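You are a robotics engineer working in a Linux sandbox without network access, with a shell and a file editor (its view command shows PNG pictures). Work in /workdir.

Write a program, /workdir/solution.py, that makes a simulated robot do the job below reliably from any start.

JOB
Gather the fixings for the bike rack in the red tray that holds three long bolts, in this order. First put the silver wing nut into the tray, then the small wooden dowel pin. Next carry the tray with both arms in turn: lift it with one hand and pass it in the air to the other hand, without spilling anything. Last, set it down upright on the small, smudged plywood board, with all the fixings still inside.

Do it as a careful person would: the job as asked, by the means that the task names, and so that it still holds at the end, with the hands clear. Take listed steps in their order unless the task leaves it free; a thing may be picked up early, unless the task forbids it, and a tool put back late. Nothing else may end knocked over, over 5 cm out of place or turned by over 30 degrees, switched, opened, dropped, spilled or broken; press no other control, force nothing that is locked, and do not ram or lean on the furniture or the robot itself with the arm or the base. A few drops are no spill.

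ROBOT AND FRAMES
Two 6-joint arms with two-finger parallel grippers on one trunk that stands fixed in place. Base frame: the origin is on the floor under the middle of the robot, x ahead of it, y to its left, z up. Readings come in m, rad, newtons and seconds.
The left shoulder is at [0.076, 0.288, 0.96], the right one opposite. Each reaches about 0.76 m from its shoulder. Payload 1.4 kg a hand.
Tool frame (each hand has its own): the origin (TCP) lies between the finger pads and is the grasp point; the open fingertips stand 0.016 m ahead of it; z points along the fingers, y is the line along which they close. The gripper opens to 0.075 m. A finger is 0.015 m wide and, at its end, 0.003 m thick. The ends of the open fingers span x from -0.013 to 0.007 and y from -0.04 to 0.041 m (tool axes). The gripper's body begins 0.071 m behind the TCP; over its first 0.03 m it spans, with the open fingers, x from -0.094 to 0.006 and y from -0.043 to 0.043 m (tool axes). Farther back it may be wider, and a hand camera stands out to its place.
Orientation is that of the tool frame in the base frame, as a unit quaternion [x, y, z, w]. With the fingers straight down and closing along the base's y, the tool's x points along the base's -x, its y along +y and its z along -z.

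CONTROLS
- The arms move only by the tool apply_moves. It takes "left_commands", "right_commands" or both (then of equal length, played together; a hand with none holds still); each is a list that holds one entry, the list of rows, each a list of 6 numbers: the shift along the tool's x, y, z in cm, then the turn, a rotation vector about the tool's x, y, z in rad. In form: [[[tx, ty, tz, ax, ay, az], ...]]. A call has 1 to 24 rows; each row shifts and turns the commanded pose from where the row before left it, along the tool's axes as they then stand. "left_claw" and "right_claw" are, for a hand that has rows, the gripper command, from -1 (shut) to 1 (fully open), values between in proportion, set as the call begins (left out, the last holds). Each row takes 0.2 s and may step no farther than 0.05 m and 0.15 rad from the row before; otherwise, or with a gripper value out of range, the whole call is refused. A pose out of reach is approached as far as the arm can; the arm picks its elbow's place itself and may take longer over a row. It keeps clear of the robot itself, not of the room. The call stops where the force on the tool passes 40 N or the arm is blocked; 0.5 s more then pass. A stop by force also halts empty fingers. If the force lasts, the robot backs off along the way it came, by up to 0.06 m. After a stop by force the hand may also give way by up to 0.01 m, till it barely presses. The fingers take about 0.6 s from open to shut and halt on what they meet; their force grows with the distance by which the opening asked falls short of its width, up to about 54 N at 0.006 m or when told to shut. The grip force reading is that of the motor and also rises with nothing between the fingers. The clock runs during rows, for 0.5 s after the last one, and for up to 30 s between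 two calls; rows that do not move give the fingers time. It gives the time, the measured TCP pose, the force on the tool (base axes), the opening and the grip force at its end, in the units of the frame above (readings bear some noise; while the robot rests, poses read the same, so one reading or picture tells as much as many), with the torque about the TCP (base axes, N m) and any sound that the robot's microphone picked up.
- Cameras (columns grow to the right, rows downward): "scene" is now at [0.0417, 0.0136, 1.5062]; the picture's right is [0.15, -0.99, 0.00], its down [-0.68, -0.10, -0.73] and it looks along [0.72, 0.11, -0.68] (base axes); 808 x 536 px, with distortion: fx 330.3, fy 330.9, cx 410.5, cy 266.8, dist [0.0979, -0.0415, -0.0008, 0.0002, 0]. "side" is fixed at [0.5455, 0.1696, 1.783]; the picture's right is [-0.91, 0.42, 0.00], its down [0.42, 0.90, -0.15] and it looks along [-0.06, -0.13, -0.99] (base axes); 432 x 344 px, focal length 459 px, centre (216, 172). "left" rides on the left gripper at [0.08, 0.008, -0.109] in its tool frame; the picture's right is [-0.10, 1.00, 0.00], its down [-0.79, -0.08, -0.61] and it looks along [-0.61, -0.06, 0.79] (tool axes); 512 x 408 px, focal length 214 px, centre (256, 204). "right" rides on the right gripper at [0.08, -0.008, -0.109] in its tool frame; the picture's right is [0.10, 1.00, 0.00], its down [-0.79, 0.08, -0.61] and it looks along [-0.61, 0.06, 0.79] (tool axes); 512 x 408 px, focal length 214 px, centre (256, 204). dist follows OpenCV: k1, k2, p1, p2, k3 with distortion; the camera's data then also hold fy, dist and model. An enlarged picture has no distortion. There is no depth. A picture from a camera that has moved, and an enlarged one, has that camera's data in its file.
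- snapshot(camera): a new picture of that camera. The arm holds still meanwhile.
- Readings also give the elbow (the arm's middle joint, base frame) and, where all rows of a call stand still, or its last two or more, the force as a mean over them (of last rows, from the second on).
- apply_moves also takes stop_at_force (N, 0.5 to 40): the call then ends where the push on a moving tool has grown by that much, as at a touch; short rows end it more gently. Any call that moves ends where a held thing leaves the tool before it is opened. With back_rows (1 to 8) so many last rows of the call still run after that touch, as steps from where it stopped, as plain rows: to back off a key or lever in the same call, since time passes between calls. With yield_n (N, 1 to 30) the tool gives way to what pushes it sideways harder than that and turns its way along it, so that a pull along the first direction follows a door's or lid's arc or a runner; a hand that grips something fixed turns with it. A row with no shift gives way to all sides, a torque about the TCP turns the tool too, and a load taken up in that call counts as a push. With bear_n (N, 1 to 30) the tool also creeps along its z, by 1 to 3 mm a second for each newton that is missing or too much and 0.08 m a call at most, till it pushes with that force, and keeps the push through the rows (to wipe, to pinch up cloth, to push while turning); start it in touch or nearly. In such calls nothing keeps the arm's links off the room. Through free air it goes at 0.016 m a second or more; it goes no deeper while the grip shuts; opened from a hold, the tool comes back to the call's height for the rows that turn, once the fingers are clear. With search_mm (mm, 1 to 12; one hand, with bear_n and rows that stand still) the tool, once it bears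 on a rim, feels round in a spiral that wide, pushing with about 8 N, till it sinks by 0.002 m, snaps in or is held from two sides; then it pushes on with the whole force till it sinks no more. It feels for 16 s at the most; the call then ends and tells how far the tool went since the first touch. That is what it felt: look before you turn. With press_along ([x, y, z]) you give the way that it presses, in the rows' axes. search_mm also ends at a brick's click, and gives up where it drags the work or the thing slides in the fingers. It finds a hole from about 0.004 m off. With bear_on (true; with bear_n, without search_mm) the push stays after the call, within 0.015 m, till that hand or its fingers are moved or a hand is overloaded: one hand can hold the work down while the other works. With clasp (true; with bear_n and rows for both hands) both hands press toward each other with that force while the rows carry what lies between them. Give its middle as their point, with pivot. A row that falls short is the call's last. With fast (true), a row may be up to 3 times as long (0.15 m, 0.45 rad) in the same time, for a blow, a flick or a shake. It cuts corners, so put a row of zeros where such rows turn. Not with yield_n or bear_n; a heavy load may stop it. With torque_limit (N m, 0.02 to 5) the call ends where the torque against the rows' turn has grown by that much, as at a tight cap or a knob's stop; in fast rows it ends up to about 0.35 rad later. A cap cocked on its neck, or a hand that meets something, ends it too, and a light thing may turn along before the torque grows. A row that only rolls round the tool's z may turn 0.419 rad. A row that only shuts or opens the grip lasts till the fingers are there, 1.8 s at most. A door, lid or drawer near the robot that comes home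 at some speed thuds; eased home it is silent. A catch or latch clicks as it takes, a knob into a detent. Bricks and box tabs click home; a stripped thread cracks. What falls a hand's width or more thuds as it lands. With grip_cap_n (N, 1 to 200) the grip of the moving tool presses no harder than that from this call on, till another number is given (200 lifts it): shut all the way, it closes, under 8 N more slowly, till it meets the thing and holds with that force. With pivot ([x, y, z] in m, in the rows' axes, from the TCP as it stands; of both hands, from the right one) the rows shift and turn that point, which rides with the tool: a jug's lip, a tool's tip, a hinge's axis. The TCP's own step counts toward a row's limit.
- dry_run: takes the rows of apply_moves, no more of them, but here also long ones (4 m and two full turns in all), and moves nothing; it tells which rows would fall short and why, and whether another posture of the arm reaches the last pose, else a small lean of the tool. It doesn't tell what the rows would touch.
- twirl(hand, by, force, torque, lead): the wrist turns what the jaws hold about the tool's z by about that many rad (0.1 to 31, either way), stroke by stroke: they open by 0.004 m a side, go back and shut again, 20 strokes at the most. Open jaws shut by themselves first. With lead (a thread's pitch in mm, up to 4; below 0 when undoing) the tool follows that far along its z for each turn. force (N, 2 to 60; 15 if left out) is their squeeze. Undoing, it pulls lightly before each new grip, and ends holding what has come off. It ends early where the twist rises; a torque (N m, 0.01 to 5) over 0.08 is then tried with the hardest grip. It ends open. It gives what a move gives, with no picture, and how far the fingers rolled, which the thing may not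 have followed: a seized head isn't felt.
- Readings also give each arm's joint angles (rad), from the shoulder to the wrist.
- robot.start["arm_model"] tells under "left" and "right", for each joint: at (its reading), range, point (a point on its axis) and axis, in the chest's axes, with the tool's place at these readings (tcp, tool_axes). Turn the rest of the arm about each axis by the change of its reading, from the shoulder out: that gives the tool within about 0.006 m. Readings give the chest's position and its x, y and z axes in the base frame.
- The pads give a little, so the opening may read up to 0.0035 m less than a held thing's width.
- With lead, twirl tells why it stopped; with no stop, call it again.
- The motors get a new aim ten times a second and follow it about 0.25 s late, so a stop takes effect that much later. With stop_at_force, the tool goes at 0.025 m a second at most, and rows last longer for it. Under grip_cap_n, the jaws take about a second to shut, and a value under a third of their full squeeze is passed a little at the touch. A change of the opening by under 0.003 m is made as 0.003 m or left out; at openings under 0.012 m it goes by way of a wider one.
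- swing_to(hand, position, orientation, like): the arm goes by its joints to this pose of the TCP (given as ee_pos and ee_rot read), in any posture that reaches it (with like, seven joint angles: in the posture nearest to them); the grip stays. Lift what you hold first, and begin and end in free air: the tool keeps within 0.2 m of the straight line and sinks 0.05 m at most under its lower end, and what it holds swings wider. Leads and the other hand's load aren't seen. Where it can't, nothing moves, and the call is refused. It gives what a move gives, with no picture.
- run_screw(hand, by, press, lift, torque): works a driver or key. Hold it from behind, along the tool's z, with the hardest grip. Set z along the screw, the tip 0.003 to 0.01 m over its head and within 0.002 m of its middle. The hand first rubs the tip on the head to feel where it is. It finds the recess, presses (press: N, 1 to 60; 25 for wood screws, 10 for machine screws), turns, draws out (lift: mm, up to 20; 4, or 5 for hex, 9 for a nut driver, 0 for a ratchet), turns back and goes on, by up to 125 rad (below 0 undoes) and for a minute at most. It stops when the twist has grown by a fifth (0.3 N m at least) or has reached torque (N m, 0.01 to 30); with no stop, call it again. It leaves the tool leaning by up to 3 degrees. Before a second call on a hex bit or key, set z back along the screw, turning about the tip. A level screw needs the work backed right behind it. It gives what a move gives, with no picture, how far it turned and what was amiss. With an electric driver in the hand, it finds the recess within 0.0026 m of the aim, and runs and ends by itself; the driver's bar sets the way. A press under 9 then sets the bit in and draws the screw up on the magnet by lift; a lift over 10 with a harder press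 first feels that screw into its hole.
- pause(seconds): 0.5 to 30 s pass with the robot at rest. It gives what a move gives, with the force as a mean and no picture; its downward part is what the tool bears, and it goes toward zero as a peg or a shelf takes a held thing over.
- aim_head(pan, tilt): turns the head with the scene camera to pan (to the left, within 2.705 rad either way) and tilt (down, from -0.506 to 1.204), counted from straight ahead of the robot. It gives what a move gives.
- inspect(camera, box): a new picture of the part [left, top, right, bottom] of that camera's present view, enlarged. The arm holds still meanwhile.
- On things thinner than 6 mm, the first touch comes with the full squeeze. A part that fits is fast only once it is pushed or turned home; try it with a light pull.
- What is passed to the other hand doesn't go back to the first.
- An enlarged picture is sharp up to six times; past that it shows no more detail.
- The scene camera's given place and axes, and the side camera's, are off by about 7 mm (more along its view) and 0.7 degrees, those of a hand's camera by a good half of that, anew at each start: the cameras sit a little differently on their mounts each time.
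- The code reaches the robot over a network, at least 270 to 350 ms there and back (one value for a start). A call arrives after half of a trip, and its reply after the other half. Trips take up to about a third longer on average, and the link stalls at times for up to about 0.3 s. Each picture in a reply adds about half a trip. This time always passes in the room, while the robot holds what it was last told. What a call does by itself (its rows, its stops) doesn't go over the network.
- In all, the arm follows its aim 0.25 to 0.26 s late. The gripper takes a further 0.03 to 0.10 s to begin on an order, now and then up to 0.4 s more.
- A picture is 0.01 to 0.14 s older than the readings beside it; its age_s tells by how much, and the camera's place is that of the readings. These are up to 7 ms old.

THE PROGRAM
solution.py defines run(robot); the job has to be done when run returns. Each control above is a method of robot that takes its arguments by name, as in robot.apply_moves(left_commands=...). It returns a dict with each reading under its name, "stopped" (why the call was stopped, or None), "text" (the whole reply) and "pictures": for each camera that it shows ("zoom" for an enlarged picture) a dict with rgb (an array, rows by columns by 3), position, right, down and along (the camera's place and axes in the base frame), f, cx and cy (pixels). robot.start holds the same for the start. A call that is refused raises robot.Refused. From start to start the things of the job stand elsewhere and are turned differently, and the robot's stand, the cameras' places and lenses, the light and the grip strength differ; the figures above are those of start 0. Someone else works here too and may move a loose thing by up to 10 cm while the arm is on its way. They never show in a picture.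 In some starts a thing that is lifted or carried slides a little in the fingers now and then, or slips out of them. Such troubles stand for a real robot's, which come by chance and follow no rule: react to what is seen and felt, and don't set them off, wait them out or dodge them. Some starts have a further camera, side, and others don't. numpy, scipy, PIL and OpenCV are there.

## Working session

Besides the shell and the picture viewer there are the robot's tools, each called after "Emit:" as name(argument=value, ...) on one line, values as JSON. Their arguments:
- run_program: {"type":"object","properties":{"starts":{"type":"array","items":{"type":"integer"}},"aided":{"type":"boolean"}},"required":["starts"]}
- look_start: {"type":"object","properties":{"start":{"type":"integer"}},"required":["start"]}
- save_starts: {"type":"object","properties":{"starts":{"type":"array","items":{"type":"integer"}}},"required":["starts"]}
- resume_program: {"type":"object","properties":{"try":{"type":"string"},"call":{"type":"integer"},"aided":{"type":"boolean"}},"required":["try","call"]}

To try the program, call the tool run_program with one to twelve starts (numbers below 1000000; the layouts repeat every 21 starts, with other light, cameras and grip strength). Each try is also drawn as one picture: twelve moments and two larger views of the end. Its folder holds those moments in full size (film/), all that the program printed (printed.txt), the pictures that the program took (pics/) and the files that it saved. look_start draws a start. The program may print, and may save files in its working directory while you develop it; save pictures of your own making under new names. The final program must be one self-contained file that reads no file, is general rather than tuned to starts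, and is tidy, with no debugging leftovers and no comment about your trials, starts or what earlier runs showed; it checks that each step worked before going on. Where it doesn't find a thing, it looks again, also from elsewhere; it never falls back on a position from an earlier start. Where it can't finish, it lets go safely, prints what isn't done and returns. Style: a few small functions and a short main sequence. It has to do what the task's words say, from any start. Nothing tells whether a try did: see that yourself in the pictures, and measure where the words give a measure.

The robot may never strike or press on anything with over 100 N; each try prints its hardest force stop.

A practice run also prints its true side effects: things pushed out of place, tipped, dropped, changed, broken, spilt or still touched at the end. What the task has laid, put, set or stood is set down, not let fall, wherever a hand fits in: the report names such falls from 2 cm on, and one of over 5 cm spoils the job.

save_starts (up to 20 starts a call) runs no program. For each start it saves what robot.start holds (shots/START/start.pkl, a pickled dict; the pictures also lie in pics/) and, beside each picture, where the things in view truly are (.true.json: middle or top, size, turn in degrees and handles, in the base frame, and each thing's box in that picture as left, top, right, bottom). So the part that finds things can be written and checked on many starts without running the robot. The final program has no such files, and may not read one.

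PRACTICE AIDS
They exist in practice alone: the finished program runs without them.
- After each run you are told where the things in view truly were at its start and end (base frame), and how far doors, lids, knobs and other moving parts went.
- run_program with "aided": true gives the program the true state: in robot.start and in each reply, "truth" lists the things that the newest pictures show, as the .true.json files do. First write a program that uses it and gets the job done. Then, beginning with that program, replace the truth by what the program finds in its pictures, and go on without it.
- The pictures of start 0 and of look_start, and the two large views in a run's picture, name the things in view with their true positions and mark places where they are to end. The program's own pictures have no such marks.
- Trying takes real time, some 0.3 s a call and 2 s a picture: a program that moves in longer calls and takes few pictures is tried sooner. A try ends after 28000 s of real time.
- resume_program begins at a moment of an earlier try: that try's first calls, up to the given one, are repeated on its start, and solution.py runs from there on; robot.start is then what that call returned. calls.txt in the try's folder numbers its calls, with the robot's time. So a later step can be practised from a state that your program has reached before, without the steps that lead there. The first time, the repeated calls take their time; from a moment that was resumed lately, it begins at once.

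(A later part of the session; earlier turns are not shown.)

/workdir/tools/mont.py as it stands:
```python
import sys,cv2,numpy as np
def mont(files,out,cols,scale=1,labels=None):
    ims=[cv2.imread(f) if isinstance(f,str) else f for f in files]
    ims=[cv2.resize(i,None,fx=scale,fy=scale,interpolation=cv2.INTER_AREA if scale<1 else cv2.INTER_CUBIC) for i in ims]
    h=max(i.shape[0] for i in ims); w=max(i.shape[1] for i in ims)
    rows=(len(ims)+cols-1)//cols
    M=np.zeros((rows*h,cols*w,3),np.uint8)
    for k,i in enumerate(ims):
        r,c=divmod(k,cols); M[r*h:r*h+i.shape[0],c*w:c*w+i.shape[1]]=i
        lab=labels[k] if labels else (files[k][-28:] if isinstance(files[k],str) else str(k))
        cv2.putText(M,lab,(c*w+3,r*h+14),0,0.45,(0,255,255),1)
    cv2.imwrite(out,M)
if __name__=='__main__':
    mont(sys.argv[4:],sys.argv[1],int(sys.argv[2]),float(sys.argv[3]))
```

Emit:
run_program(starts=[21,22,25,27,28,29,31,32], aided=true)

```text
start 21: the program ran to its end; ended at 537 s after 407 calls; force stops 0; side effects: dowel pin was let fall 5 cm into its place; picture: runs/020_start21/film.png
truly, at the start (base frame, m): wing nut middle [0.604, 0.082, 0.772], turned 129.0 degrees; bolt tray middle [0.587, 0.252, 0.782], turned -117.0 degrees; dowel pin middle [0.549, 0.029, 0.767], turned 102.0 degrees; rough plywood blank middle [0.628, -0.113, 0.771], turned -136.0 degrees; long bolt middle [0.561, 0.262, 0.773], turned -117.0 degrees; long bolt middle [0.588, 0.254, 0.773], turned 63.0 degrees; long bolt middle [0.611, 0.237, 0.773], turned -117.0 degrees
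truly, at the end (base frame, m): wing nut middle [0.622, -0.103, 0.793], turned 144.0 degrees; bolt tray middle [0.632, -0.112, 0.8], turned -137.0 degrees; dowel pin middle [0.64, -0.079, 0.795], turned -44.0 degrees; rough plywood blank middle [0.628, -0.113, 0.771], turned -136.0 degrees
truly, parts that move: bench cupboard door turns from 0 (shut) to 105 (open) degrees: 0 at the start, 0 to 0 on the way, 0 at the end
Setback: the dowel pin slipped out of the left hand
Setback: the dowel pin is no longer where it was
Setback: the dowel pin is no longer where it was
Setback: the dowel pin is no longer where it was
Setback: the red tray slipped out of the left hand
Done.

start 22: the program ran to its end; ended at 453 s after 344 calls; force stops 0; side effects: wing nut was let fall 3 cm into its place; picture: runs/020_start22/film.png
truly, at the start (base frame, m): wing nut middle [0.535, -0.02, 0.772], turned 59.0 degrees; bolt tray middle [0.56, 0.191, 0.782], turned 67.0 degrees; dowel pin middle [0.423, 0.243, 0.767], turned 57.0 degrees; rough plywood blank middle [0.594, -0.179, 0.771], turned -136.0 degrees; long bolt middle [0.535, 0.204, 0.773], turned 67.0 degrees; long bolt middle [0.559, 0.189, 0.773], turned -113.0 degrees; long bolt middle [0.587, 0.182, 0.773], turned 67.0 degrees
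truly, at the end (base frame, m): wing nut middle [0.58, -0.181, 0.793], turned 68.0 degrees; bolt tray middle [0.601, -0.179, 0.8], turned 43.0 degrees; dowel pin middle [0.641, -0.17, 0.793], turned -16.0 degrees; rough plywood blank middle [0.594, -0.179, 0.771], turned -136.0 degrees; plywood strip middle [0.665, 0.583, 0.784], turned -90.0 degrees; plywood strip middle [0.665, 0.584, 0.769], turned -90.0 degrees
truly, parts that move: bench cupboard door turns from 0 (shut) to 105 (open) degrees: 0 at the start, 0 to 0 on the way, 0 at the end; top bench drawer slides from 0 (shut) to 400 (open) mm: 0 at the start, 0 to 0 on the way, 0 at the end
Setback: the wing nut slipped out of the left hand
Setback: the red tray slipped out of the right hand
Done.

start 25: the program ran to its end; ended at 425 s after 322 calls; force stops 0; side effects: wing nut was let fall 4 cm into its place; dowel pin was let fall 2 cm into its place; picture: runs/020_start25/film.png
truly, at the start (base frame, m): wing nut middle [0.537, -0.03, 0.772], turned 125.0 degrees; bolt tray middle [0.583, 0.14, 0.782], turned 101.0 degrees; dowel pin middle [0.486, 0.16, 0.767], turned 62.0 degrees; rough plywood blank middle [0.496, -0.163, 0.771], turned -8.0 degrees; long bolt middle [0.555, 0.137, 0.773], turned 101.0 degrees; long bolt middle [0.584, 0.137, 0.773], turned -79.0 degrees; long bolt middle [0.61, 0.148, 0.773], turned 101.0 degrees
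truly, at the end (base frame, m): wing nut middle [0.514, -0.159, 0.793], turned -118.0 degrees; bolt tray middle [0.49, -0.162, 0.8], turned 157.0 degrees; dowel pin middle [0.458, -0.162, 0.798], turned -122.0 degrees; rough plywood blank middle [0.496, -0.163, 0.771], turned -8.0 degrees; long bolt middle [0.476, -0.186, 0.791], turned 156.0 degrees; long bolt middle [0.491, -0.168, 0.791], turned -28.0 degrees
truly, parts that move: bench cupboard door turns from 0 (shut) to 105 (open) degrees: 0 at the start, 0 to 0 on the way, 0 at the end
Setback: the wing nut slipped out of the left hand
Setback: the dowel pin slipped out of the left hand
Setback: the red tray slipped out of the right hand
Done.

start 27: the program ran to its end; ended at 494 s after 373 calls; force stops 0; side effects: none; picture: runs/020_start27/film.png
truly, at the start (base frame, m): wing nut middle [0.533, 0.016, 0.772], turned 109.0 degrees; bolt tray middle [0.581, 0.208, 0.782], turned 50.0 degrees; dowel pin middle [0.457, 0.164, 0.767], turned -132.0 degrees; rough plywood blank middle [0.568, -0.145, 0.771], turned 160.0 degrees; long bolt middle [0.561, 0.228, 0.773], turned 50.0 degrees; long bolt middle [0.579, 0.206, 0.773], turned -130.0 degrees; long bolt middle [0.604, 0.192, 0.773], turned 50.0 degrees
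truly, at the end (base frame, m): wing nut middle [0.567, -0.148, 0.791], turned -160.0 degrees; bolt tray middle [0.57, -0.142, 0.8], turned 160.0 degrees; dowel pin middle [0.579, -0.098, 0.789], turned -20.0 degrees; rough plywood blank middle [0.568, -0.145, 0.771], turned 160.0 degrees
truly, parts that move: bench cupboard door turns from 0 (shut) to 105 (open) degrees: 0 at the start, 0 to 0 on the way, 0 at the end
Setback: the wing nut slipped out of the left hand
Setback: the dowel pin slipped out of the left hand
Setback: the tray isn't where it was
While letting go: the red tray slipped out of the right hand
Setback: the tray is out of reach
Setback: the red tray slipped out of the right hand
Done.

start 28: the program ran to its end; ended at 346 s after 246 calls; force stops 0; side effects: wing nut was let fall 4 cm into its place; dowel pin was let fall 4 cm into its place; picture: runs/020_start28/film.png
truly, at the start (base frame, m): wing nut middle [0.397, 0.062, 0.772], turned -68.0 degrees; bolt tray middle [0.548, 0.168, 0.782], turned -26.0 degrees; dowel pin middle [0.401, 0.177, 0.767], turned -32.0 degrees; rough plywood blank middle [0.494, -0.114, 0.771], turned 148.0 degrees; long bolt middle [0.538, 0.142, 0.773], turned -26.0 degrees; long bolt middle [0.546, 0.169, 0.773], turned 154.0 degrees; long bolt middle [0.563, 0.192, 0.773], turned -26.0 degrees
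truly, at the end (base frame, m): wing nut middle [0.49, -0.095, 0.793], turned -76.0 degrees; bolt tray middle [0.498, -0.115, 0.8], turned -32.0 degrees; dowel pin middle [0.472, -0.122, 0.789], turned -36.0 degrees; rough plywood blank middle [0.494, -0.114, 0.771], turned 148.0 degrees; plywood strip middle [0.665, 0.641, 0.784], turned -90.0 degrees
truly, parts that move: bench cupboard door turns from 0 (shut) to 105 (open) degrees: 0 at the start, 0 to 0 on the way, 0 at the end; top bench drawer slides from 0 (shut) to 400 (open) mm: 0 at the start, 0 to 0 on the way, 0 at the end
Setback: the wing nut slipped out of the left hand
Setback: the dowel pin slipped out of the left hand
Done.

start 29: the program ran to its end; ended at 358 s after 250 calls; force stops 0; side effects: none; picture: runs/020_start29/film.png
truly, at the start (base frame, m): wing nut middle [0.464, 0.092, 0.772], turned 157.0 degrees; bolt tray middle [0.483, 0.217, 0.782], turned 177.0 degrees; dowel pin middle [0.553, 0.048, 0.767], turned 121.0 degrees; rough plywood blank middle [0.557, -0.278, 0.771], turned 47.0 degrees; long bolt middle [0.479, 0.189, 0.773], turned 177.0 degrees; long bolt middle [0.485, 0.217, 0.773], turned -3.0 degrees; long bolt middle [0.482, 0.245, 0.773], turned 177.0 degrees; pencil middle [0.68, 0.1, 0.766], turned -78.0 degrees
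truly, at the end (base frame, m): wing nut middle [0.58, -0.267, 0.793], turned -28.0 degrees; bolt tray middle [0.555, -0.271, 0.8], turned 47.0 degrees; dowel pin middle [0.593, -0.246, 0.793], turned 48.0 degrees; rough plywood blank middle [0.557, -0.278, 0.771], turned 47.0 degrees; long bolt middle [0.537, -0.251, 0.791], turned 47.0 degrees; long bolt middle [0.579, -0.291, 0.791], turned 45.0 degrees; long bolt middle [0.551, -0.272, 0.791], turned -133.0 degrees
truly, parts that move: bench cupboard door turns from 0 (shut) to 105 (open) degrees: 0 at the start, 0 to 0 on the way, 0 at the end; top bench drawer slides from 0 (shut) to 400 (open) mm: 0 at the start, 0 to 0 on the way, 0 at the end
Setback: the dowel pin slipped out of the left hand
Done.

start 31: the program ran to its end; ended at 927 s after 743 calls; force stops 0; side effects: bolt bin was dropped, not set down; picture: runs/020_start31/film.png
truly, at the start (base frame, m): wing nut middle [0.46, -0.036, 0.772], turned -16.0 degrees; bolt tray middle [0.562, 0.147, 0.782], turned 0.0 degrees; dowel pin middle [0.439, 0.25, 0.767], turned 74.0 degrees; rough plywood blank middle [0.574, -0.201, 0.771], turned -51.0 degrees; long bolt middle [0.565, 0.175, 0.773], turned 0.0 degrees; long bolt middle [0.56, 0.147, 0.773], turned 180.0 degrees; long bolt middle [0.564, 0.119, 0.773], turned 0.0 degrees; pencil middle [0.68, 0.15, 0.766], turned -78.0 degrees
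truly, at the end (base frame, m): wing nut middle [0.543, -0.003, 0.776], turned 15.0 degrees; bolt tray middle [0.559, -0.017, 0.782], turned -1.0 degrees; dowel pin middle [0.544, -0.035, 0.771], turned -2.0 degrees; rough plywood blank middle [0.574, -0.201, 0.771], turned -51.0 degrees
truly, parts that move: bench cupboard door turns from 0 (shut) to 105 (open) degrees: 0 at the start, 0 to 0 on the way, 0 at the end
Setback: the wing nut slipped out of the left hand
Setback: the dowel pin slipped out of the left hand
Setback: the red tray slipped out of the right hand
Setback: the board is out of reach
Setback: the board is out of reach
Setback: the board is out of reach
Setback: the board is out of reach
Not done: tray passed over and set on the board

start 32: the program ran to its end; ended at 416 s after 319 calls; force stops 0; side effects: none; picture: runs/020_start32/film.png
truly, at the start (base frame, m): wing nut middle [0.543, 0.11, 0.772], turned 65.0 degrees; bolt tray middle [0.525, 0.307, 0.782], turned -127.0 degrees; dowel pin middle [0.505, 0.082, 0.767], turned 81.0 degrees; rough plywood blank middle [0.492, -0.063, 0.771], turned 27.0 degrees; long bolt middle [0.501, 0.322, 0.773], turned -127.0 degrees; long bolt middle [0.527, 0.309, 0.773], turned 53.0 degrees; long bolt middle [0.546, 0.288, 0.773], turned -127.0 degrees
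truly, at the end (base frame, m): wing nut middle [0.467, -0.053, 0.793], turned -40.0 degrees; bolt tray middle [0.49, -0.059, 0.8], turned -153.0 degrees; dowel pin middle [0.475, -0.069, 0.798], turned 134.0 degrees; rough plywood blank middle [0.492, -0.063, 0.771], turned 27.0 degrees; plywood strip middle [0.681, 0.546, 0.784], turned -90.0 degrees
truly, parts that move: bench cupboard door turns from 0 (shut) to 105 (open) degrees: 0 at the start, 0 to 0 on the way, 0 at the end; top bench drawer slides from 0 (shut) to 400 (open) mm: 0 at the start, 0 to 0 on the way, 0 at the end
Setback: the dowel pin slipped out of the left hand
Setback: the red tray slipped out of the right hand
Done.
```

```bash
cd /workdir; f=runs/020_start21/trace.txt; sed -n '/FAKE slip dowel/,/FAKE slip red/p' $f | grep -v "^  [0-9]* t\|TRUTH wing\|TRUTH bolt\|CREEP\|GRIP" | cut -c1-150 | head -60
```

```text
  FAKE slip dowel pin left [0.599, 0.265, 0.845] y-16 l36 r-3
      TRUTH dowel pin [0.583, 0.286, 0.778] -27.0 158
      TRUTH dowel pin [0.583, 0.286, 0.778] -27.0 159
  SEARCH  red tray 1.00 [575.6, 246.4, 762.0] yaw 62
  FIT #12 share 0.66 at [577.2, 245.0, 761.5] yaw 63.8 tilt [1.1, -1.3] moved [1.6, -1.4, -0.5] [1.4, 1.1, 1.5]
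  GONE_IN dowel pin True 311
  SEARCH  dowel pin 0.69 [427.2, -386.4, 762.0] yaw 131
  SEARCH  dowel pin 0.62 [724.8, 261.7, 762.0] yaw 1
  SEARCH  plywood board 0.93 [615.3, -124.0, 762.0] yaw 44
  SEARCH  dowel pin 0.71 [427.3, -386.5, 762.0] yaw 131
  SEARCH  dowel pin 0.62 [724.8, 261.8, 762.0] yaw 1
  PLAN plan_pick left inf [0.431, -0.385, 0.782] y-49 l-0 r-19
  PLAN plan_release left 3.7 [0.575, 0.223, 0.783] y-16 l34 r-4
  PLAN plan_pick right 0.1 [0.429, -0.386, 0.779] y-49 l0 r-8
  PLAN plan_release right inf [0.601, 0.254, 0.786] y-116 l-0 r-19
  PLAN plan_pick right 0.1 [0.429, -0.386, 0.779] y-49 l0 r-8
  SEARCH #13 dowel pin 0.28 [450.9, -370.4, 762.0] yaw 169
!! SETBACK the dowel pin is no longer where it was
  SEARCH  red tray 1.00 [575.6, 246.5, 762.0] yaw 62
  FIT #14 share 0.67 at [578.0, 245.3, 760.6] yaw 63.9 tilt [1.1, -1.5] moved [2.4, -1.1, -1.4] [1.5, 1.1, 1.7]
  GONE_IN dowel pin True 310
  SEARCH  dowel pin 0.70 [427.3, -386.4, 762.0] yaw 131
  SEARCH  dowel pin 0.62 [724.7, 261.8, 762.0] yaw 1
  SEARCH  plywood board 0.94 [615.2, -123.9, 762.0] yaw 44
  SEARCH  dowel pin 0.71 [427.3, -386.4, 762.0] yaw 131
  SEARCH  dowel pin 0.62 [724.7, 261.7, 762.0] yaw 0
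  PLAN plan_pick left inf [0.431, -0.385, 0.782] y-49 l-0 r-19
  PLAN plan_release left 3.7 [0.593, 0.259, 0.783] y-16 l34 r-4
  PLAN plan_pick right 0.1 [0.429, -0.386, 0.779] y-49 l-0 r-8
  PLAN plan_release right inf [0.601, 0.254, 0.786] y-116 l-0 r-19
  PLAN plan_pick right 0.1 [0.429, -0.386, 0.779] y-49 l-0 r-8
  SEARCH #15 dowel pin 0.36 [442.2, -362.2, 762.0] yaw 133
!! SETBACK the dowel pin is no longer where it was
  SEARCH  red tray 1.00 [575.6, 246.4, 762.0] yaw 62
  FIT #16 share 0.67 at [576.6, 244.8, 762.2] yaw 63.7 tilt [1.1, -1.1] moved [1.0, -1.6, 0.2] [1.2, 1.1, 1.4]
  GONE_IN dowel pin True 310
  SEARCH  dowel pin 0.70 [427.3, -386.4, 762.0] yaw 131
  SEARCH  dowel pin 0.62 [724.9, 261.8, 762.0] yaw 1
  SEARCH  plywood board 0.93 [615.4, -124.1, 762.0] yaw 44
  SEARCH  dowel pin 0.69 [427.2, -386.4, 762.0] yaw 131
  SEARCH  dowel pin 0.62 [724.7, 261.7, 762.0] yaw 1
  PLAN plan_pick left inf [0.431, -0.385, 0.782] y-49 l0 r-19
  PLAN plan_release left 3.7 [0.593, 0.259, 0.783] y-16 l34 r-4
  PLAN plan_pick right 0.1 [0.429, -0.386, 0.779] y-49 l-0 r-8
  PLAN plan_release right inf [0.601, 0.254, 0.786] y-116 l-0 r-19
  PLAN plan_pick right 0.1 [0.429, -0.386, 0.779] y-49 l-0 r-8
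  SEARCH #17 dowel pin 0.37 [442.6, -362.9, 762.0] yaw 135
!! SETBACK the dowel pin is no longer where it was
  SEARCH  red tray 1.00 [575.6, 246.4, 762.0] yaw 62
  FIT #18 share 0.65 at [577.1, 244.9, 761.6] yaw 63.8 tilt [1.1, -1.3] moved [1.5, -1.5, -0.4] [1.3, 1.1, 1.5]
  GONE_IN dowel pin True 308
  SEARCH  dowel pin 0.68 [427.3, -386.4, 762.0] yaw 132
  SEARCH  dowel pin 0.62 [724.8, 261.9, 762.0] yaw 1
  SEARCH  red tray 1.00 [575.6, 246.4, 762.0] yaw 62
  FIT #19 share 0.66 at [577.0, 244.9, 761.7] yaw 63.8 tilt [1.1, -1.3] moved [1.5, -1.5, -0.3] [1.3, 1.1, 1.4]
  SEARCH  wing nut 0.56 [626.5, -54.2, 762.0] yaw 4
  SEARCH  wing nut 0.65 [697.5, 214.5, 762.0] yaw 156
  SEARCH  dowel pin 0.69 [427.3, -386.4, 762.0] yaw 132
  SEARCH  dowel pin 0.62 [724.8, 261.7, 762.0] yaw 1
  SEARCH  plywood board 0.94 [615.4, -124.1, 762.0] yaw 44
```

```bash
cd /workdir; f=runs/020_start27/trace.txt; n=$(grep -n "tray isn't where" $f | head -1 | cut -d: -f1); sed -n "$((n-75)),\$p" $f | grep -v "TRUTH wing\|TRUTH dowel\|CREEP\|SEARCH" | awk '/TRUTH bolt/{if(c++%4)next} /^  [0-9]+ t/{if(d++%4)next} {print}' | cut -c1-150 | head -75
```

```text
  200 GRIP right 0.0 {} -> 0.0024 54.9
      TRUTH bolt tray [0.564, 0.003, 0.846] 88.0 3
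  201 GRIP left 0.032 {} -> 0.0324 0.0
  202 t273 l [0.558, 0.081, 0.883] y-1 l45 r-9 err [4.0, -2.6, 7.7] [-0.8, -1.4, -0.1] room 0.81 op 0.0324 F [-0.1, 0.7, -2.6]
  206 t277 l [0.558, 0.09, 0.937] y-1 l45 r-9 err [1.8, 0.3, 2.7] [0.3, -0.1, -0.1] room 0.68 op 0.0324 F [-1.2, -0.9, -4.8]
  BOARD #21 at [550.7, -147.3, 762.0] shift [4.0, -2.0, 0.0]
      TRUTH bolt tray [0.56, 0.0, 0.839] 87.0 5
  211 t286 r [0.546, -0.076, 0.867] y-1 l44 r5 err [-2.8, 0.2, -5.7] [-0.3, 0.6, 0.2] room 1.11 op 0.0024 F [6.1, 3.5, -3.2]
      TRUTH bolt tray [0.562, 0.001, 0.846] 87.0 4
  215 t291 r [0.546, -0.077, 0.883] y-1 l44 r5 err [-1.2, -0.1, -0.6] [0.1, -0.1, -0.1] room 1.11 op 0.0024 F [4.8, 2.9, -6.2]
  FIT #22 share 0.25 at [12.8, 71.8, 34.4] yaw 85.1 tilt [-40.6, 5.7] moved [-16.4, -0.3, 2.8] [-3.7, -0.1, 0.8]
  FIT #23 share 0.60 at [537.9, -1.4, 854.1] yaw 87.6 tilt [2.5, 1.3] moved [-22.7, 1.7, -1.5] [-0.8, 1.6, -3.0]
      TRUTH bolt tray [0.562, -0.021, 0.865] 104.0 11
  221 t301 r [0.62, -0.191, 0.866] y69 l45 r6 err [3.0, 1.5, 0.9] [0.3, -0.5, 0.0] room 0.43 op 0.0024 F [-6.3, 1.2, -2.3]
  BOARD #24 at [550.7, -147.3, 762.0] shift [4.0, 0.0, 0.0]
  FIT #25 share 0.53 at [11.9, 74.8, 38.7] yaw 84.1 tilt [-41.9, 4.8] moved [-0.8, 3.0, 4.3] [-2.3, 2.0, -0.9]
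  FIT #26 share 0.83 at [536.0, -144.9, 822.0] yaw 156.9 tilt [-3.3, 13.8] moved [-21.9, -1.6, -16.5] [-12.8, -5.2, -6.2]
!! SETBACK the tray isn't where it was
  225 GRIP left 0.0324 {} -> 0.0324 0.1
  FAKE slip red tray right [0.624, -0.19, 0.867] y69 l46 r5
      TRUTH bolt tray [0.56, -0.143, 0.8] 156.0 0
  FIT #27 share 1.00 at [540.3, -144.3, 786.1] yaw 156.1 tilt [0.9, -0.1] moved [-21.7, 4.1, 24.1] [0.1, 0.9, 0.9]
  236 GRIP right 0.032 {} -> 0.0319 0.0
  PLAN plan_lift right 0.4 [0.617, -0.178, 0.814] y66 l40 r10
  FIT #28 share 0.51 at [66.3, 79.7, 81.8] yaw 89.1 tilt [-36.3, -1.4] moved [-13.7, 5.8, -13.1] [-9.7, -0.5, 5.3]
  ALIGN right [-10.1, 3.7, 4.4] [-4.4, 0.3, 0.9]
  PLAN plan_lift right inf [0.609, -0.196, 0.814] y66 l29 r10
!! SETBACK the tray is out of reach
  240 GRIP left 0.0324 {} -> 0.0324 0.1
  241 GRIP right 0.032 {} -> 0.0319 0.1
  242 t334 r [0.614, -0.18, 0.893] y64 l39 r-1 err [-1.9, -0.3, -6.4] [-0.1, 0.6, -0.1] room 0.15 op 0.0319 F [-6.2, -1.7, -1.6]
  246 t338 r [0.613, -0.18, 0.907] y64 l39 r-1 err [-1.5, -0.4, -5.1] [-0.1, 0.7, -0.1] room 0.12 op 0.0319 F [-2.8, -0.1, -2.0]
  250 t342 r [0.613, -0.179, 0.937] y64 l39 r-1 err [0.7, -0.3, 6.4] [0.0, -1.0, -0.0] room 0.04 op 0.0319 F [-7.5, 0.3, -2.5]
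  FIT #29 share 0.99 at [540.3, -144.3, 786.1] yaw 156.1 tilt [0.9, -0.1] moved [-21.6, 4.4, 24.1] [0.1, 0.9, 0.8]
  259 GRIP right 0.032 {} -> 0.0319 0.0
  PLAN plan_lift right 3.0 [0.523, -0.195, 0.814] y-24 l34 r10
  261 t364 r [0.518, -0.207, 0.889] y-24 l34 r10 err [-1.0, -0.3, -2.0] [-0.1, 0.1, 0.0] room 1.13 op 0.0319 F [-8.4, -3.1, -0.3]
  FIT #30 share 0.67 at [63.5, 54.1, 102.5] yaw 2.0 tilt [-32.3, 10.8] moved [-1.6, 5.3, 5.6] [2.0, 0.4, 0.6]
  ALIGN right [-6.9, -6.1, 1.0] [0.9, -1.2, 1.5]
  PLAN plan_lift right 3.0 [0.523, -0.195, 0.814] y-24 l34 r10
  FIT #31 share 0.73 at [45.3, 50.0, 90.8] yaw -1.7 tilt [-32.8, 7.9] moved [-7.0, 1.6, 7.9] [-2.3, 1.6, -0.2]
  ALIGN right [-19.4, 0.9, 5.0] [-1.4, -1.6, -0.1]
  267 t369 r [0.521, -0.199, 0.844] y-24 l34 r10 err [3.3, -1.3, 2.8] [0.1, -0.6, 0.1] room 1.04 op 0.0319 F [-3.4, 0.1, 1.9]
  271 t374 r [0.522, -0.196, 0.822] y-24 l34 r10 err [0.4, 0.6, 0.3] [0.0, -0.1, 0.3] room 1.06 op 0.0319 F [-0.7, -1.1, 2.1]
  274 GRIP right 0.0 {'squeeze': 12} -> 0.0029 13.2
  275 GRIP right 0.0 {} -> 0.0024 55.2
  277 t383 r [0.522, -0.196, 0.818] y-24 l34 r10 err [-0.7, -0.0, -5.2] [-0.2, 0.4, 0.1] room 1.07 op 0.0024 F [0.2, -0.2, -3.0]
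      TRUTH bolt tray [0.552, -0.146, 0.804] 157.0 4
  281 t387 r [0.521, -0.197, 0.825] y-24 l34 r10 err [-2.7, -0.3, -4.1] [-0.2, 0.4, 0.1] room 1.06 op 0.0024 F [3.7, 1.1, -3.6]
      TRUTH bolt tray [0.558, -0.145, 0.825] 157.0 5
  BOARD #32 at [550.7, -147.3, 762.0] shift [0.0, 0.0, 0.0]
   TEXT apply_moves stopped in row 1 (right hand): the held thing left the tool; the commanded pose is now the measured one stopped in row 1 (right ha
  287 GRIP left 0.0324 {} -> 0.0324 0.1
  288 GRIP right 0.032 {} -> 0.0319 0.0
  289 t395 r [0.521, -0.202, 0.867] y-24 l36 r11 err [-0.0, 0.5, -6.0] [0.0, 0.1, 0.0] room 1.04 op 0.0319 F [1.6, 0.1, -1.3]
  293 t399 r [0.519, -0.205, 0.882] y-24 l36 r11 err [0.7, 0.3, -0.9] [0.1, 0.2, -0.1] room 1.02 op 0.0319 F [0.8, 0.3, -2.6]
  297 t406 r [0.3, -0.52, 1.0] y-34 l17 r0 err [1.5, -2.6, 0.7] [0.3, -0.3, 0.3] room 0.39 op 0.0319 F [1.8, 1.2, -2.0]
  FIT #33 share 0.96 at [539.5, -149.4, 786.0] yaw 153.4 tilt [0.9, -0.2] moved [-22.2, 3.6, 24.0] [0.2, 0.9, 0.7]
  304 GRIP right 0.032 {} -> 0.0319 0.1
  PLAN plan_lift right 3.0 [0.52, -0.199, 0.814] y-27 l34 r10
  FIT #34 share 0.67 at [66.7, 53.1, 103.7] yaw 1.7 tilt [-33.1, 10.7] moved [-2.4, 5.9, 5.8] [1.5, 0.9, 0.3]
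  ALIGN right [-9.3, -4.8, 0.9] [0.5, -1.4, 0.9]
  PLAN plan_lift right 3.0 [0.52, -0.199, 0.814] y-27 l34 r10
  309 t424 r [0.515, -0.207, 0.869] y-27 l34 r10 err [1.0, 1.7, 0.9] [0.1, -0.2, 0.2] room 1.06 op 0.0319 F [-5.4, -2.1, -0.4]
  FIT #35 share 0.66 at [56.1, 45.0, 81.8] yaw 0.2 tilt [-32.0, 9.9] moved [0.0, 0.0, 0.0] [-0.0, -0.0, 0.0]
  ALIGN right [-9.3, -4.8, 0.9] [0.5, -1.4, 0.9]
  314 t429 r [0.518, -0.203, 0.842] y-27 l34 r10 err [-2.4, 0.4, -4.0] [-0.1, 0.6, -0.1] room 1.11 op 0.0319 F [-5.7, -2.8, 1.9]
  318 t433 r [0.519, -0.199, 0.817] y-27 l34 r10 err [-2.2, -0.8, -2.4] [-0.1, 0.5, 0.1] room 1.13 op 0.0319 F [-1.6, -1.0, 1.5]
  319 GRIP right 0.0 {'squeeze': 12} -> 0.0029 12.6
      TRUTH bolt tray [0.558, -0.15, 0.802] 153.0 2
  320 GRIP right 0.0 {} -> 0.0024 54.5
  324 t442 r [0.516, -0.201, 0.822] y-27 l34 r9 err [-5.4, -2.3, -4.3] [-0.5, 1.7, -0.0] room 1.13 op 0.0022 F [7.0, 3.2, -4.9]
      TRUTH bolt tray [0.551, -0.152, 0.805] 153.0 2
  328 t446 r [0.516, -0.203, 0.834] y-27 l34 r9 err [0.1, 0.2, 0.8] [0.2, -0.2, 0.0] room 1.12 op 0.0022 F [1.2, 0.1, -3.8]
      TRUTH bolt tray [0.552, -0.154, 0.84] 153.0 2
```

```bash
cd /workdir; f=runs/020_start27/trace.txt; n=$(grep -n "tray isn't where" $f | head -1 | cut -d: -f1); sed -n "$((n-128)),$((n))p" $f | grep -v "TRUTH wing\|TRUTH dowel\|CREEP\|SEARCH" | cut -c1-170 | sed 's/ room.*op/ op/' ; python3 tools/mont.py /tmp/m.png 3 1 runs/020_start27/dbg_1[89]_*.jpg runs/020_start27/dbg_20_*.jpg runs/020_start27/dbg_2[2356]_*.jpg
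```

```text
      TRUTH bolt tray [0.589, 0.107, 0.85] 69.0 5
  173 t235 l [0.599, 0.176, 0.861] y-20 l38 r-8 err [0.9, 1.5, -0.6] [0.3, 0.3, -0.2] op 0.0024 F [2.5, 0.8, -2.5]
      TRUTH bolt tray [0.585, 0.07, 0.854] 76.0 5
  174 t237 l [0.587, 0.143, 0.864] y-13 l39 r-8 err [-0.1, -0.3, 1.0] [0.2, 0.5, 0.0] op 0.0024 F [6.6, -2.2, -1.5]
      TRUTH bolt tray [0.578, 0.039, 0.855] 83.0 3
  175 t238 l [0.573, 0.111, 0.867] y-7 l41 r-8 err [-2.3, 2.0, -0.6] [0.8, 0.3, -0.0] op 0.0024 F [8.4, -2.5, -2.7]
      TRUTH bolt tray [0.572, 0.007, 0.858] 89.0 2
  176 t240 l [0.558, 0.08, 0.869] y-0 l43 r-9 err [-0.9, 1.3, -1.7] [0.1, 0.3, -0.3] op 0.0024 F [11.4, -4.3, -4.0]
      TRUTH bolt tray [0.572, 0.008, 0.858] 89.0 2
  FIT #15 share 0.64 at [23.2, -73.8, 33.1] yaw 94.3 tilt [-38.0, -5.5] moved [-4.2, 0.4, 1.7] [3.4, -1.0, -1.7]
  FIT #16 share 0.78 at [557.4, 4.9, 838.9] yaw 88.4 tilt [-0.7, 2.5] moved [-3.9, 3.0, -0.7] [1.0, 0.0, -0.4]
  179 GRIP right 0.032 {} -> 0.0321 0.1
   TEXT dry_run None every row is in reach
      TRUTH bolt tray [0.572, 0.007, 0.858] 89.0 2
  181 t249 r [0.554, -0.084, 0.966] y-2 l47 r7 err [0.4, -0.3, 5.5] [0.4, -0.1, 0.3] op 0.0321 F [-1.2, -0.9, 0.5]
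  FIT #17 share 0.57 at [23.2, -73.8, 33.1] yaw 94.3 tilt [-38.0, -5.5] moved [0.0, 0.0, 0.0] [0.0, -0.0, -0.0]
  FIT #18 share 0.71 at [556.9, 4.9, 838.5] yaw 88.5 tilt [-0.8, 2.5] moved [0.0, 0.0, 0.0] [-0.0, 0.0, -0.0]
  FIT #19 share 0.52 at [99.0, 70.4, 114.2] yaw 82.6 tilt [-41.6, 9.7] moved [-5.6, -0.2, 15.3] [-0.7, 1.7, -0.0]
  ALIGN right [-19.9, 1.1, 6.6] [-0.5, -1.6, -0.7]
  185 t252 r [0.555, -0.079, 0.931] y-2 l47 r7 err [-4.8, 2.6, -3.8] [-0.6, 0.6, -0.2] op 0.0321 F [-8.6, -3.7, -1.6]
  186 t253 r [0.555, -0.079, 0.931] y-2 l47 r7 err [2.2, -0.2, 1.7] [0.4, -0.0, -0.2] op 0.0321 F [-6.1, -2.3, -0.9]
  FIT #20 share 0.49 at [82.4, 69.7, 73.4] yaw 85.2 tilt [-31.7, 11.4] moved [4.5, -1.6, 3.1] [2.6, -11.8, 1.0]
  ALIGN right [6.3, 0.5, 7.4] [0.9, 9.7, 3.4]
  188 t255 r [0.555, -0.078, 0.916] y-2 l47 r7 err [1.8, -0.5, -6.6] [0.1, 0.2, 0.6] op 0.0321 F [7.7, 4.1, -1.0]
  189 t256 r [0.555, -0.078, 0.916] y-2 l47 r7 err [0.4, -0.1, -2.3] [-0.1, -0.1, 0.1] op 0.0321 F [5.3, 3.4, -0.7]
  190 t257 r [0.555, -0.077, 0.908] y-2 l47 r7 err [-0.7, -0.7, 4.4] [0.0, -0.3, 0.0] op 0.0321 F [1.9, 0.8, 0.2]
  191 t258 r [0.555, -0.076, 0.906] y-2 l47 r7 err [0.2, -0.5, 6.4] [0.6, -0.5, -0.4] op 0.0321 F [1.3, 0.5, 2.3]
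  192 t259 r [0.555, -0.076, 0.907] y-2 l47 r7 err [-0.7, -0.4, -0.2] [0.1, 0.1, -0.1] op 0.0321 F [-0.2, -1.5, 1.1]
  193 t260 r [0.555, -0.076, 0.901] y-2 l47 r7 err [-0.4, 1.3, 0.8] [-0.1, 0.1, -0.1] op 0.0321 F [-2.1, -2.0, 2.5]
  194 t261 r [0.555, -0.075, 0.895] y-2 l47 r7 err [1.4, 0.2, 2.0] [-0.0, -0.1, -0.3] op 0.0321 F [0.0, 0.0, 3.2]
  195 t262 r [0.555, -0.074, 0.891] y-2 l47 r7 err [0.1, -0.2, -0.2] [-0.1, -0.1, 0.1] op 0.0321 F [-0.2, -1.1, 1.4]
      TRUTH bolt tray [0.571, 0.007, 0.858] 89.0 2
  196 t264 r [0.555, -0.074, 0.885] y-2 l47 r7 err [0.0, -0.5, -0.6] [0.0, -0.0, 0.1] op 0.0321 F [-0.3, -0.5, 1.7]
  197 t265 r [0.555, -0.073, 0.879] y-2 l47 r7 err [-0.1, -0.7, 0.1] [-0.1, 0.0, 0.3] op 0.0321 F [0.6, 0.1, 2.3]
  198 t266 r [0.555, -0.072, 0.876] y-2 l47 r7 err [-0.5, 0.6, -1.4] [-0.0, 0.1, -0.2] op 0.0321 F [1.6, 0.6, -0.1]
      TRUTH bolt tray [0.57, 0.007, 0.858] 88.0 1
  199 GRIP right 0.0 {'squeeze': 12} -> 0.0029 12.5
  200 GRIP right 0.0 {} -> 0.0024 54.9
      TRUTH bolt tray [0.564, 0.003, 0.846] 88.0 3
  201 GRIP left 0.032 {} -> 0.0324 0.0
      TRUTH bolt tray [0.564, 0.003, 0.846] 87.0 3
  202 t273 l [0.558, 0.081, 0.883] y-1 l45 r-9 err [4.0, -2.6, 7.7] [-0.8, -1.4, -0.1] op 0.0324 F [-0.1, 0.7, -2.6]
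  203 t274 l [0.558, 0.083, 0.897] y-1 l45 r-9 err [-1.6, -1.7, -1.1] [-0.2, 0.3, 0.2] op 0.0324 F [0.0, 1.1, -2.3]
      TRUTH bolt tray [0.564, 0.003, 0.845] 87.0 3
  204 t275 l [0.558, 0.084, 0.902] y-1 l45 r-9 err [-0.4, -1.8, -0.9] [-0.2, -0.1, 0.3] op 0.0324 F [-3.1, 1.0, -3.0]
  205 t276 l [0.558, 0.085, 0.907] y-1 l45 r-9 err [-0.5, -2.2, -0.4] [-0.1, 0.0, 0.2] op 0.0324 F [0.5, 0.2, -2.7]
  206 t277 l [0.558, 0.09, 0.937] y-1 l45 r-9 err [1.8, 0.3, 2.7] [0.3, -0.1, -0.1] op 0.0324 F [-1.2, -0.9, -4.8]
      TRUTH bolt tray [0.564, 0.002, 0.844] 87.0 3
  207 t283 l [0.3, 0.52, 1.0] y34 l17 r0 err [2.6, 1.2, -1.2] [-0.7, -0.1, -0.0] op 0.0324 F [0.4, -1.0, -0.3]
  BOARD #21 at [550.7, -147.3, 762.0] shift [4.0, -2.0, 0.0]
      TRUTH bolt tray [0.56, 0.0, 0.839] 87.0 5
  209 t284 r [0.546, -0.076, 0.869] y-1 l44 r5 err [-2.9, -2.3, -9.3] [-0.7, 1.1, -0.0] op 0.0024 F [0.6, -0.9, -2.0]
      TRUTH bolt tray [0.562, 0.001, 0.841] 87.0 4
  210 t285 r [0.546, -0.076, 0.866] y-1 l44 r5 err [-1.3, -1.1, -4.8] [-0.4, 0.5, 0.0] op 0.0024 F [1.2, 0.7, -1.5]
      TRUTH bolt tray [0.561, 0.001, 0.84] 87.0 4
  211 t286 r [0.546, -0.076, 0.867] y-1 l44 r5 err [-2.8, 0.2, -5.7] [-0.3, 0.6, 0.2] op 0.0024 F [6.1, 3.5, -3.2]
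      TRUTH bolt tray [0.561, 0.001, 0.841] 87.0 4
  212 t288 r [0.546, -0.076, 0.867] y-1 l44 r5 err [-1.8, -2.0, -5.1] [-0.3, 0.6, -0.1] op 0.0024 F [5.6, 4.5, -4.9]
      TRUTH bolt tray [0.562, 0.001, 0.846] 87.0 4
  213 t288 r [0.546, -0.076, 0.868] y-1 l44 r5 err [-0.5, -1.3, -1.9] [-0.1, 0.2, -0.0] op 0.0024 F [-0.2, 0.1, -5.1]
      TRUTH bolt tray [0.564, 0.002, 0.854] 87.0 3
  214 t290 r [0.546, -0.076, 0.872] y-1 l44 r5 err [0.7, 0.7, 1.3] [0.3, -0.3, -0.2] op 0.0024 F [-0.7, -0.2, -3.7]
      TRUTH bolt tray [0.562, 0.001, 0.862] 87.0 3
  215 t291 r [0.546, -0.077, 0.883] y-1 l44 r5 err [-1.2, -0.1, -0.6] [0.1, -0.1, -0.1] op 0.0024 F [4.8, 2.9, -6.2]
  FIT #22 share 0.25 at [12.8, 71.8, 34.4] yaw 85.1 tilt [-40.6, 5.7] moved [-16.4, -0.3, 2.8] [-3.7, -0.1, 0.8]
      TRUTH bolt tray [0.562, 0.001, 0.863] 87.0 3
  FIT #23 share 0.60 at [537.9, -1.4, 854.1] yaw 87.6 tilt [2.5, 1.3] moved [-22.7, 1.7, -1.5] [-0.8, 1.6, -3.0]
      TRUTH bolt tray [0.562, -0.021, 0.865] 104.0 11
  218 t294 r [0.566, -0.103, 0.878] y17 l38 r3 err [2.3, 1.6, 15.9] [0.9, -1.4, -0.9] op 0.0024 F [-3.3, -0.6, -2.5]
      TRUTH bolt tray [0.558, -0.054, 0.844] 123.0 16
  219 t297 r [0.586, -0.131, 0.874] y35 l36 r4 err [3.0, 2.0, 4.8] [0.5, -1.2, -0.2] op 0.0024 F [-5.6, -0.3, -1.5]
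      TRUTH bolt tray [0.558, -0.096, 0.834] 141.0 18
  220 t299 r [0.604, -0.16, 0.87] y53 l38 r6 err [5.4, 0.1, 0.9] [-0.1, -0.4, -0.1] op 0.0024 F [-10.3, -0.4, -2.8]
      TRUTH bolt tray [0.558, -0.139, 0.828] 157.0 16
  221 t301 r [0.62, -0.191, 0.866] y69 l45 r6 err [3.0, 1.5, 0.9] [0.3, -0.5, 0.0] op 0.0024 F [-6.3, 1.2, -2.3]
  BOARD #24 at [550.7, -147.3, 762.0] shift [4.0, 0.0, 0.0]
  FIT #25 share 0.53 at [11.9, 74.8, 38.7] yaw 84.1 tilt [-41.9, 4.8] moved [-0.8, 3.0, 4.3] [-2.3, 2.0, -0.9]
  FIT #26 share 0.83 at [536.0, -144.9, 822.0] yaw 156.9 tilt [-3.3, 13.8] moved [-21.9, -1.6, -16.5] [-12.8, -5.2, -6.2]
!! SETBACK the tray isn't where it was
```

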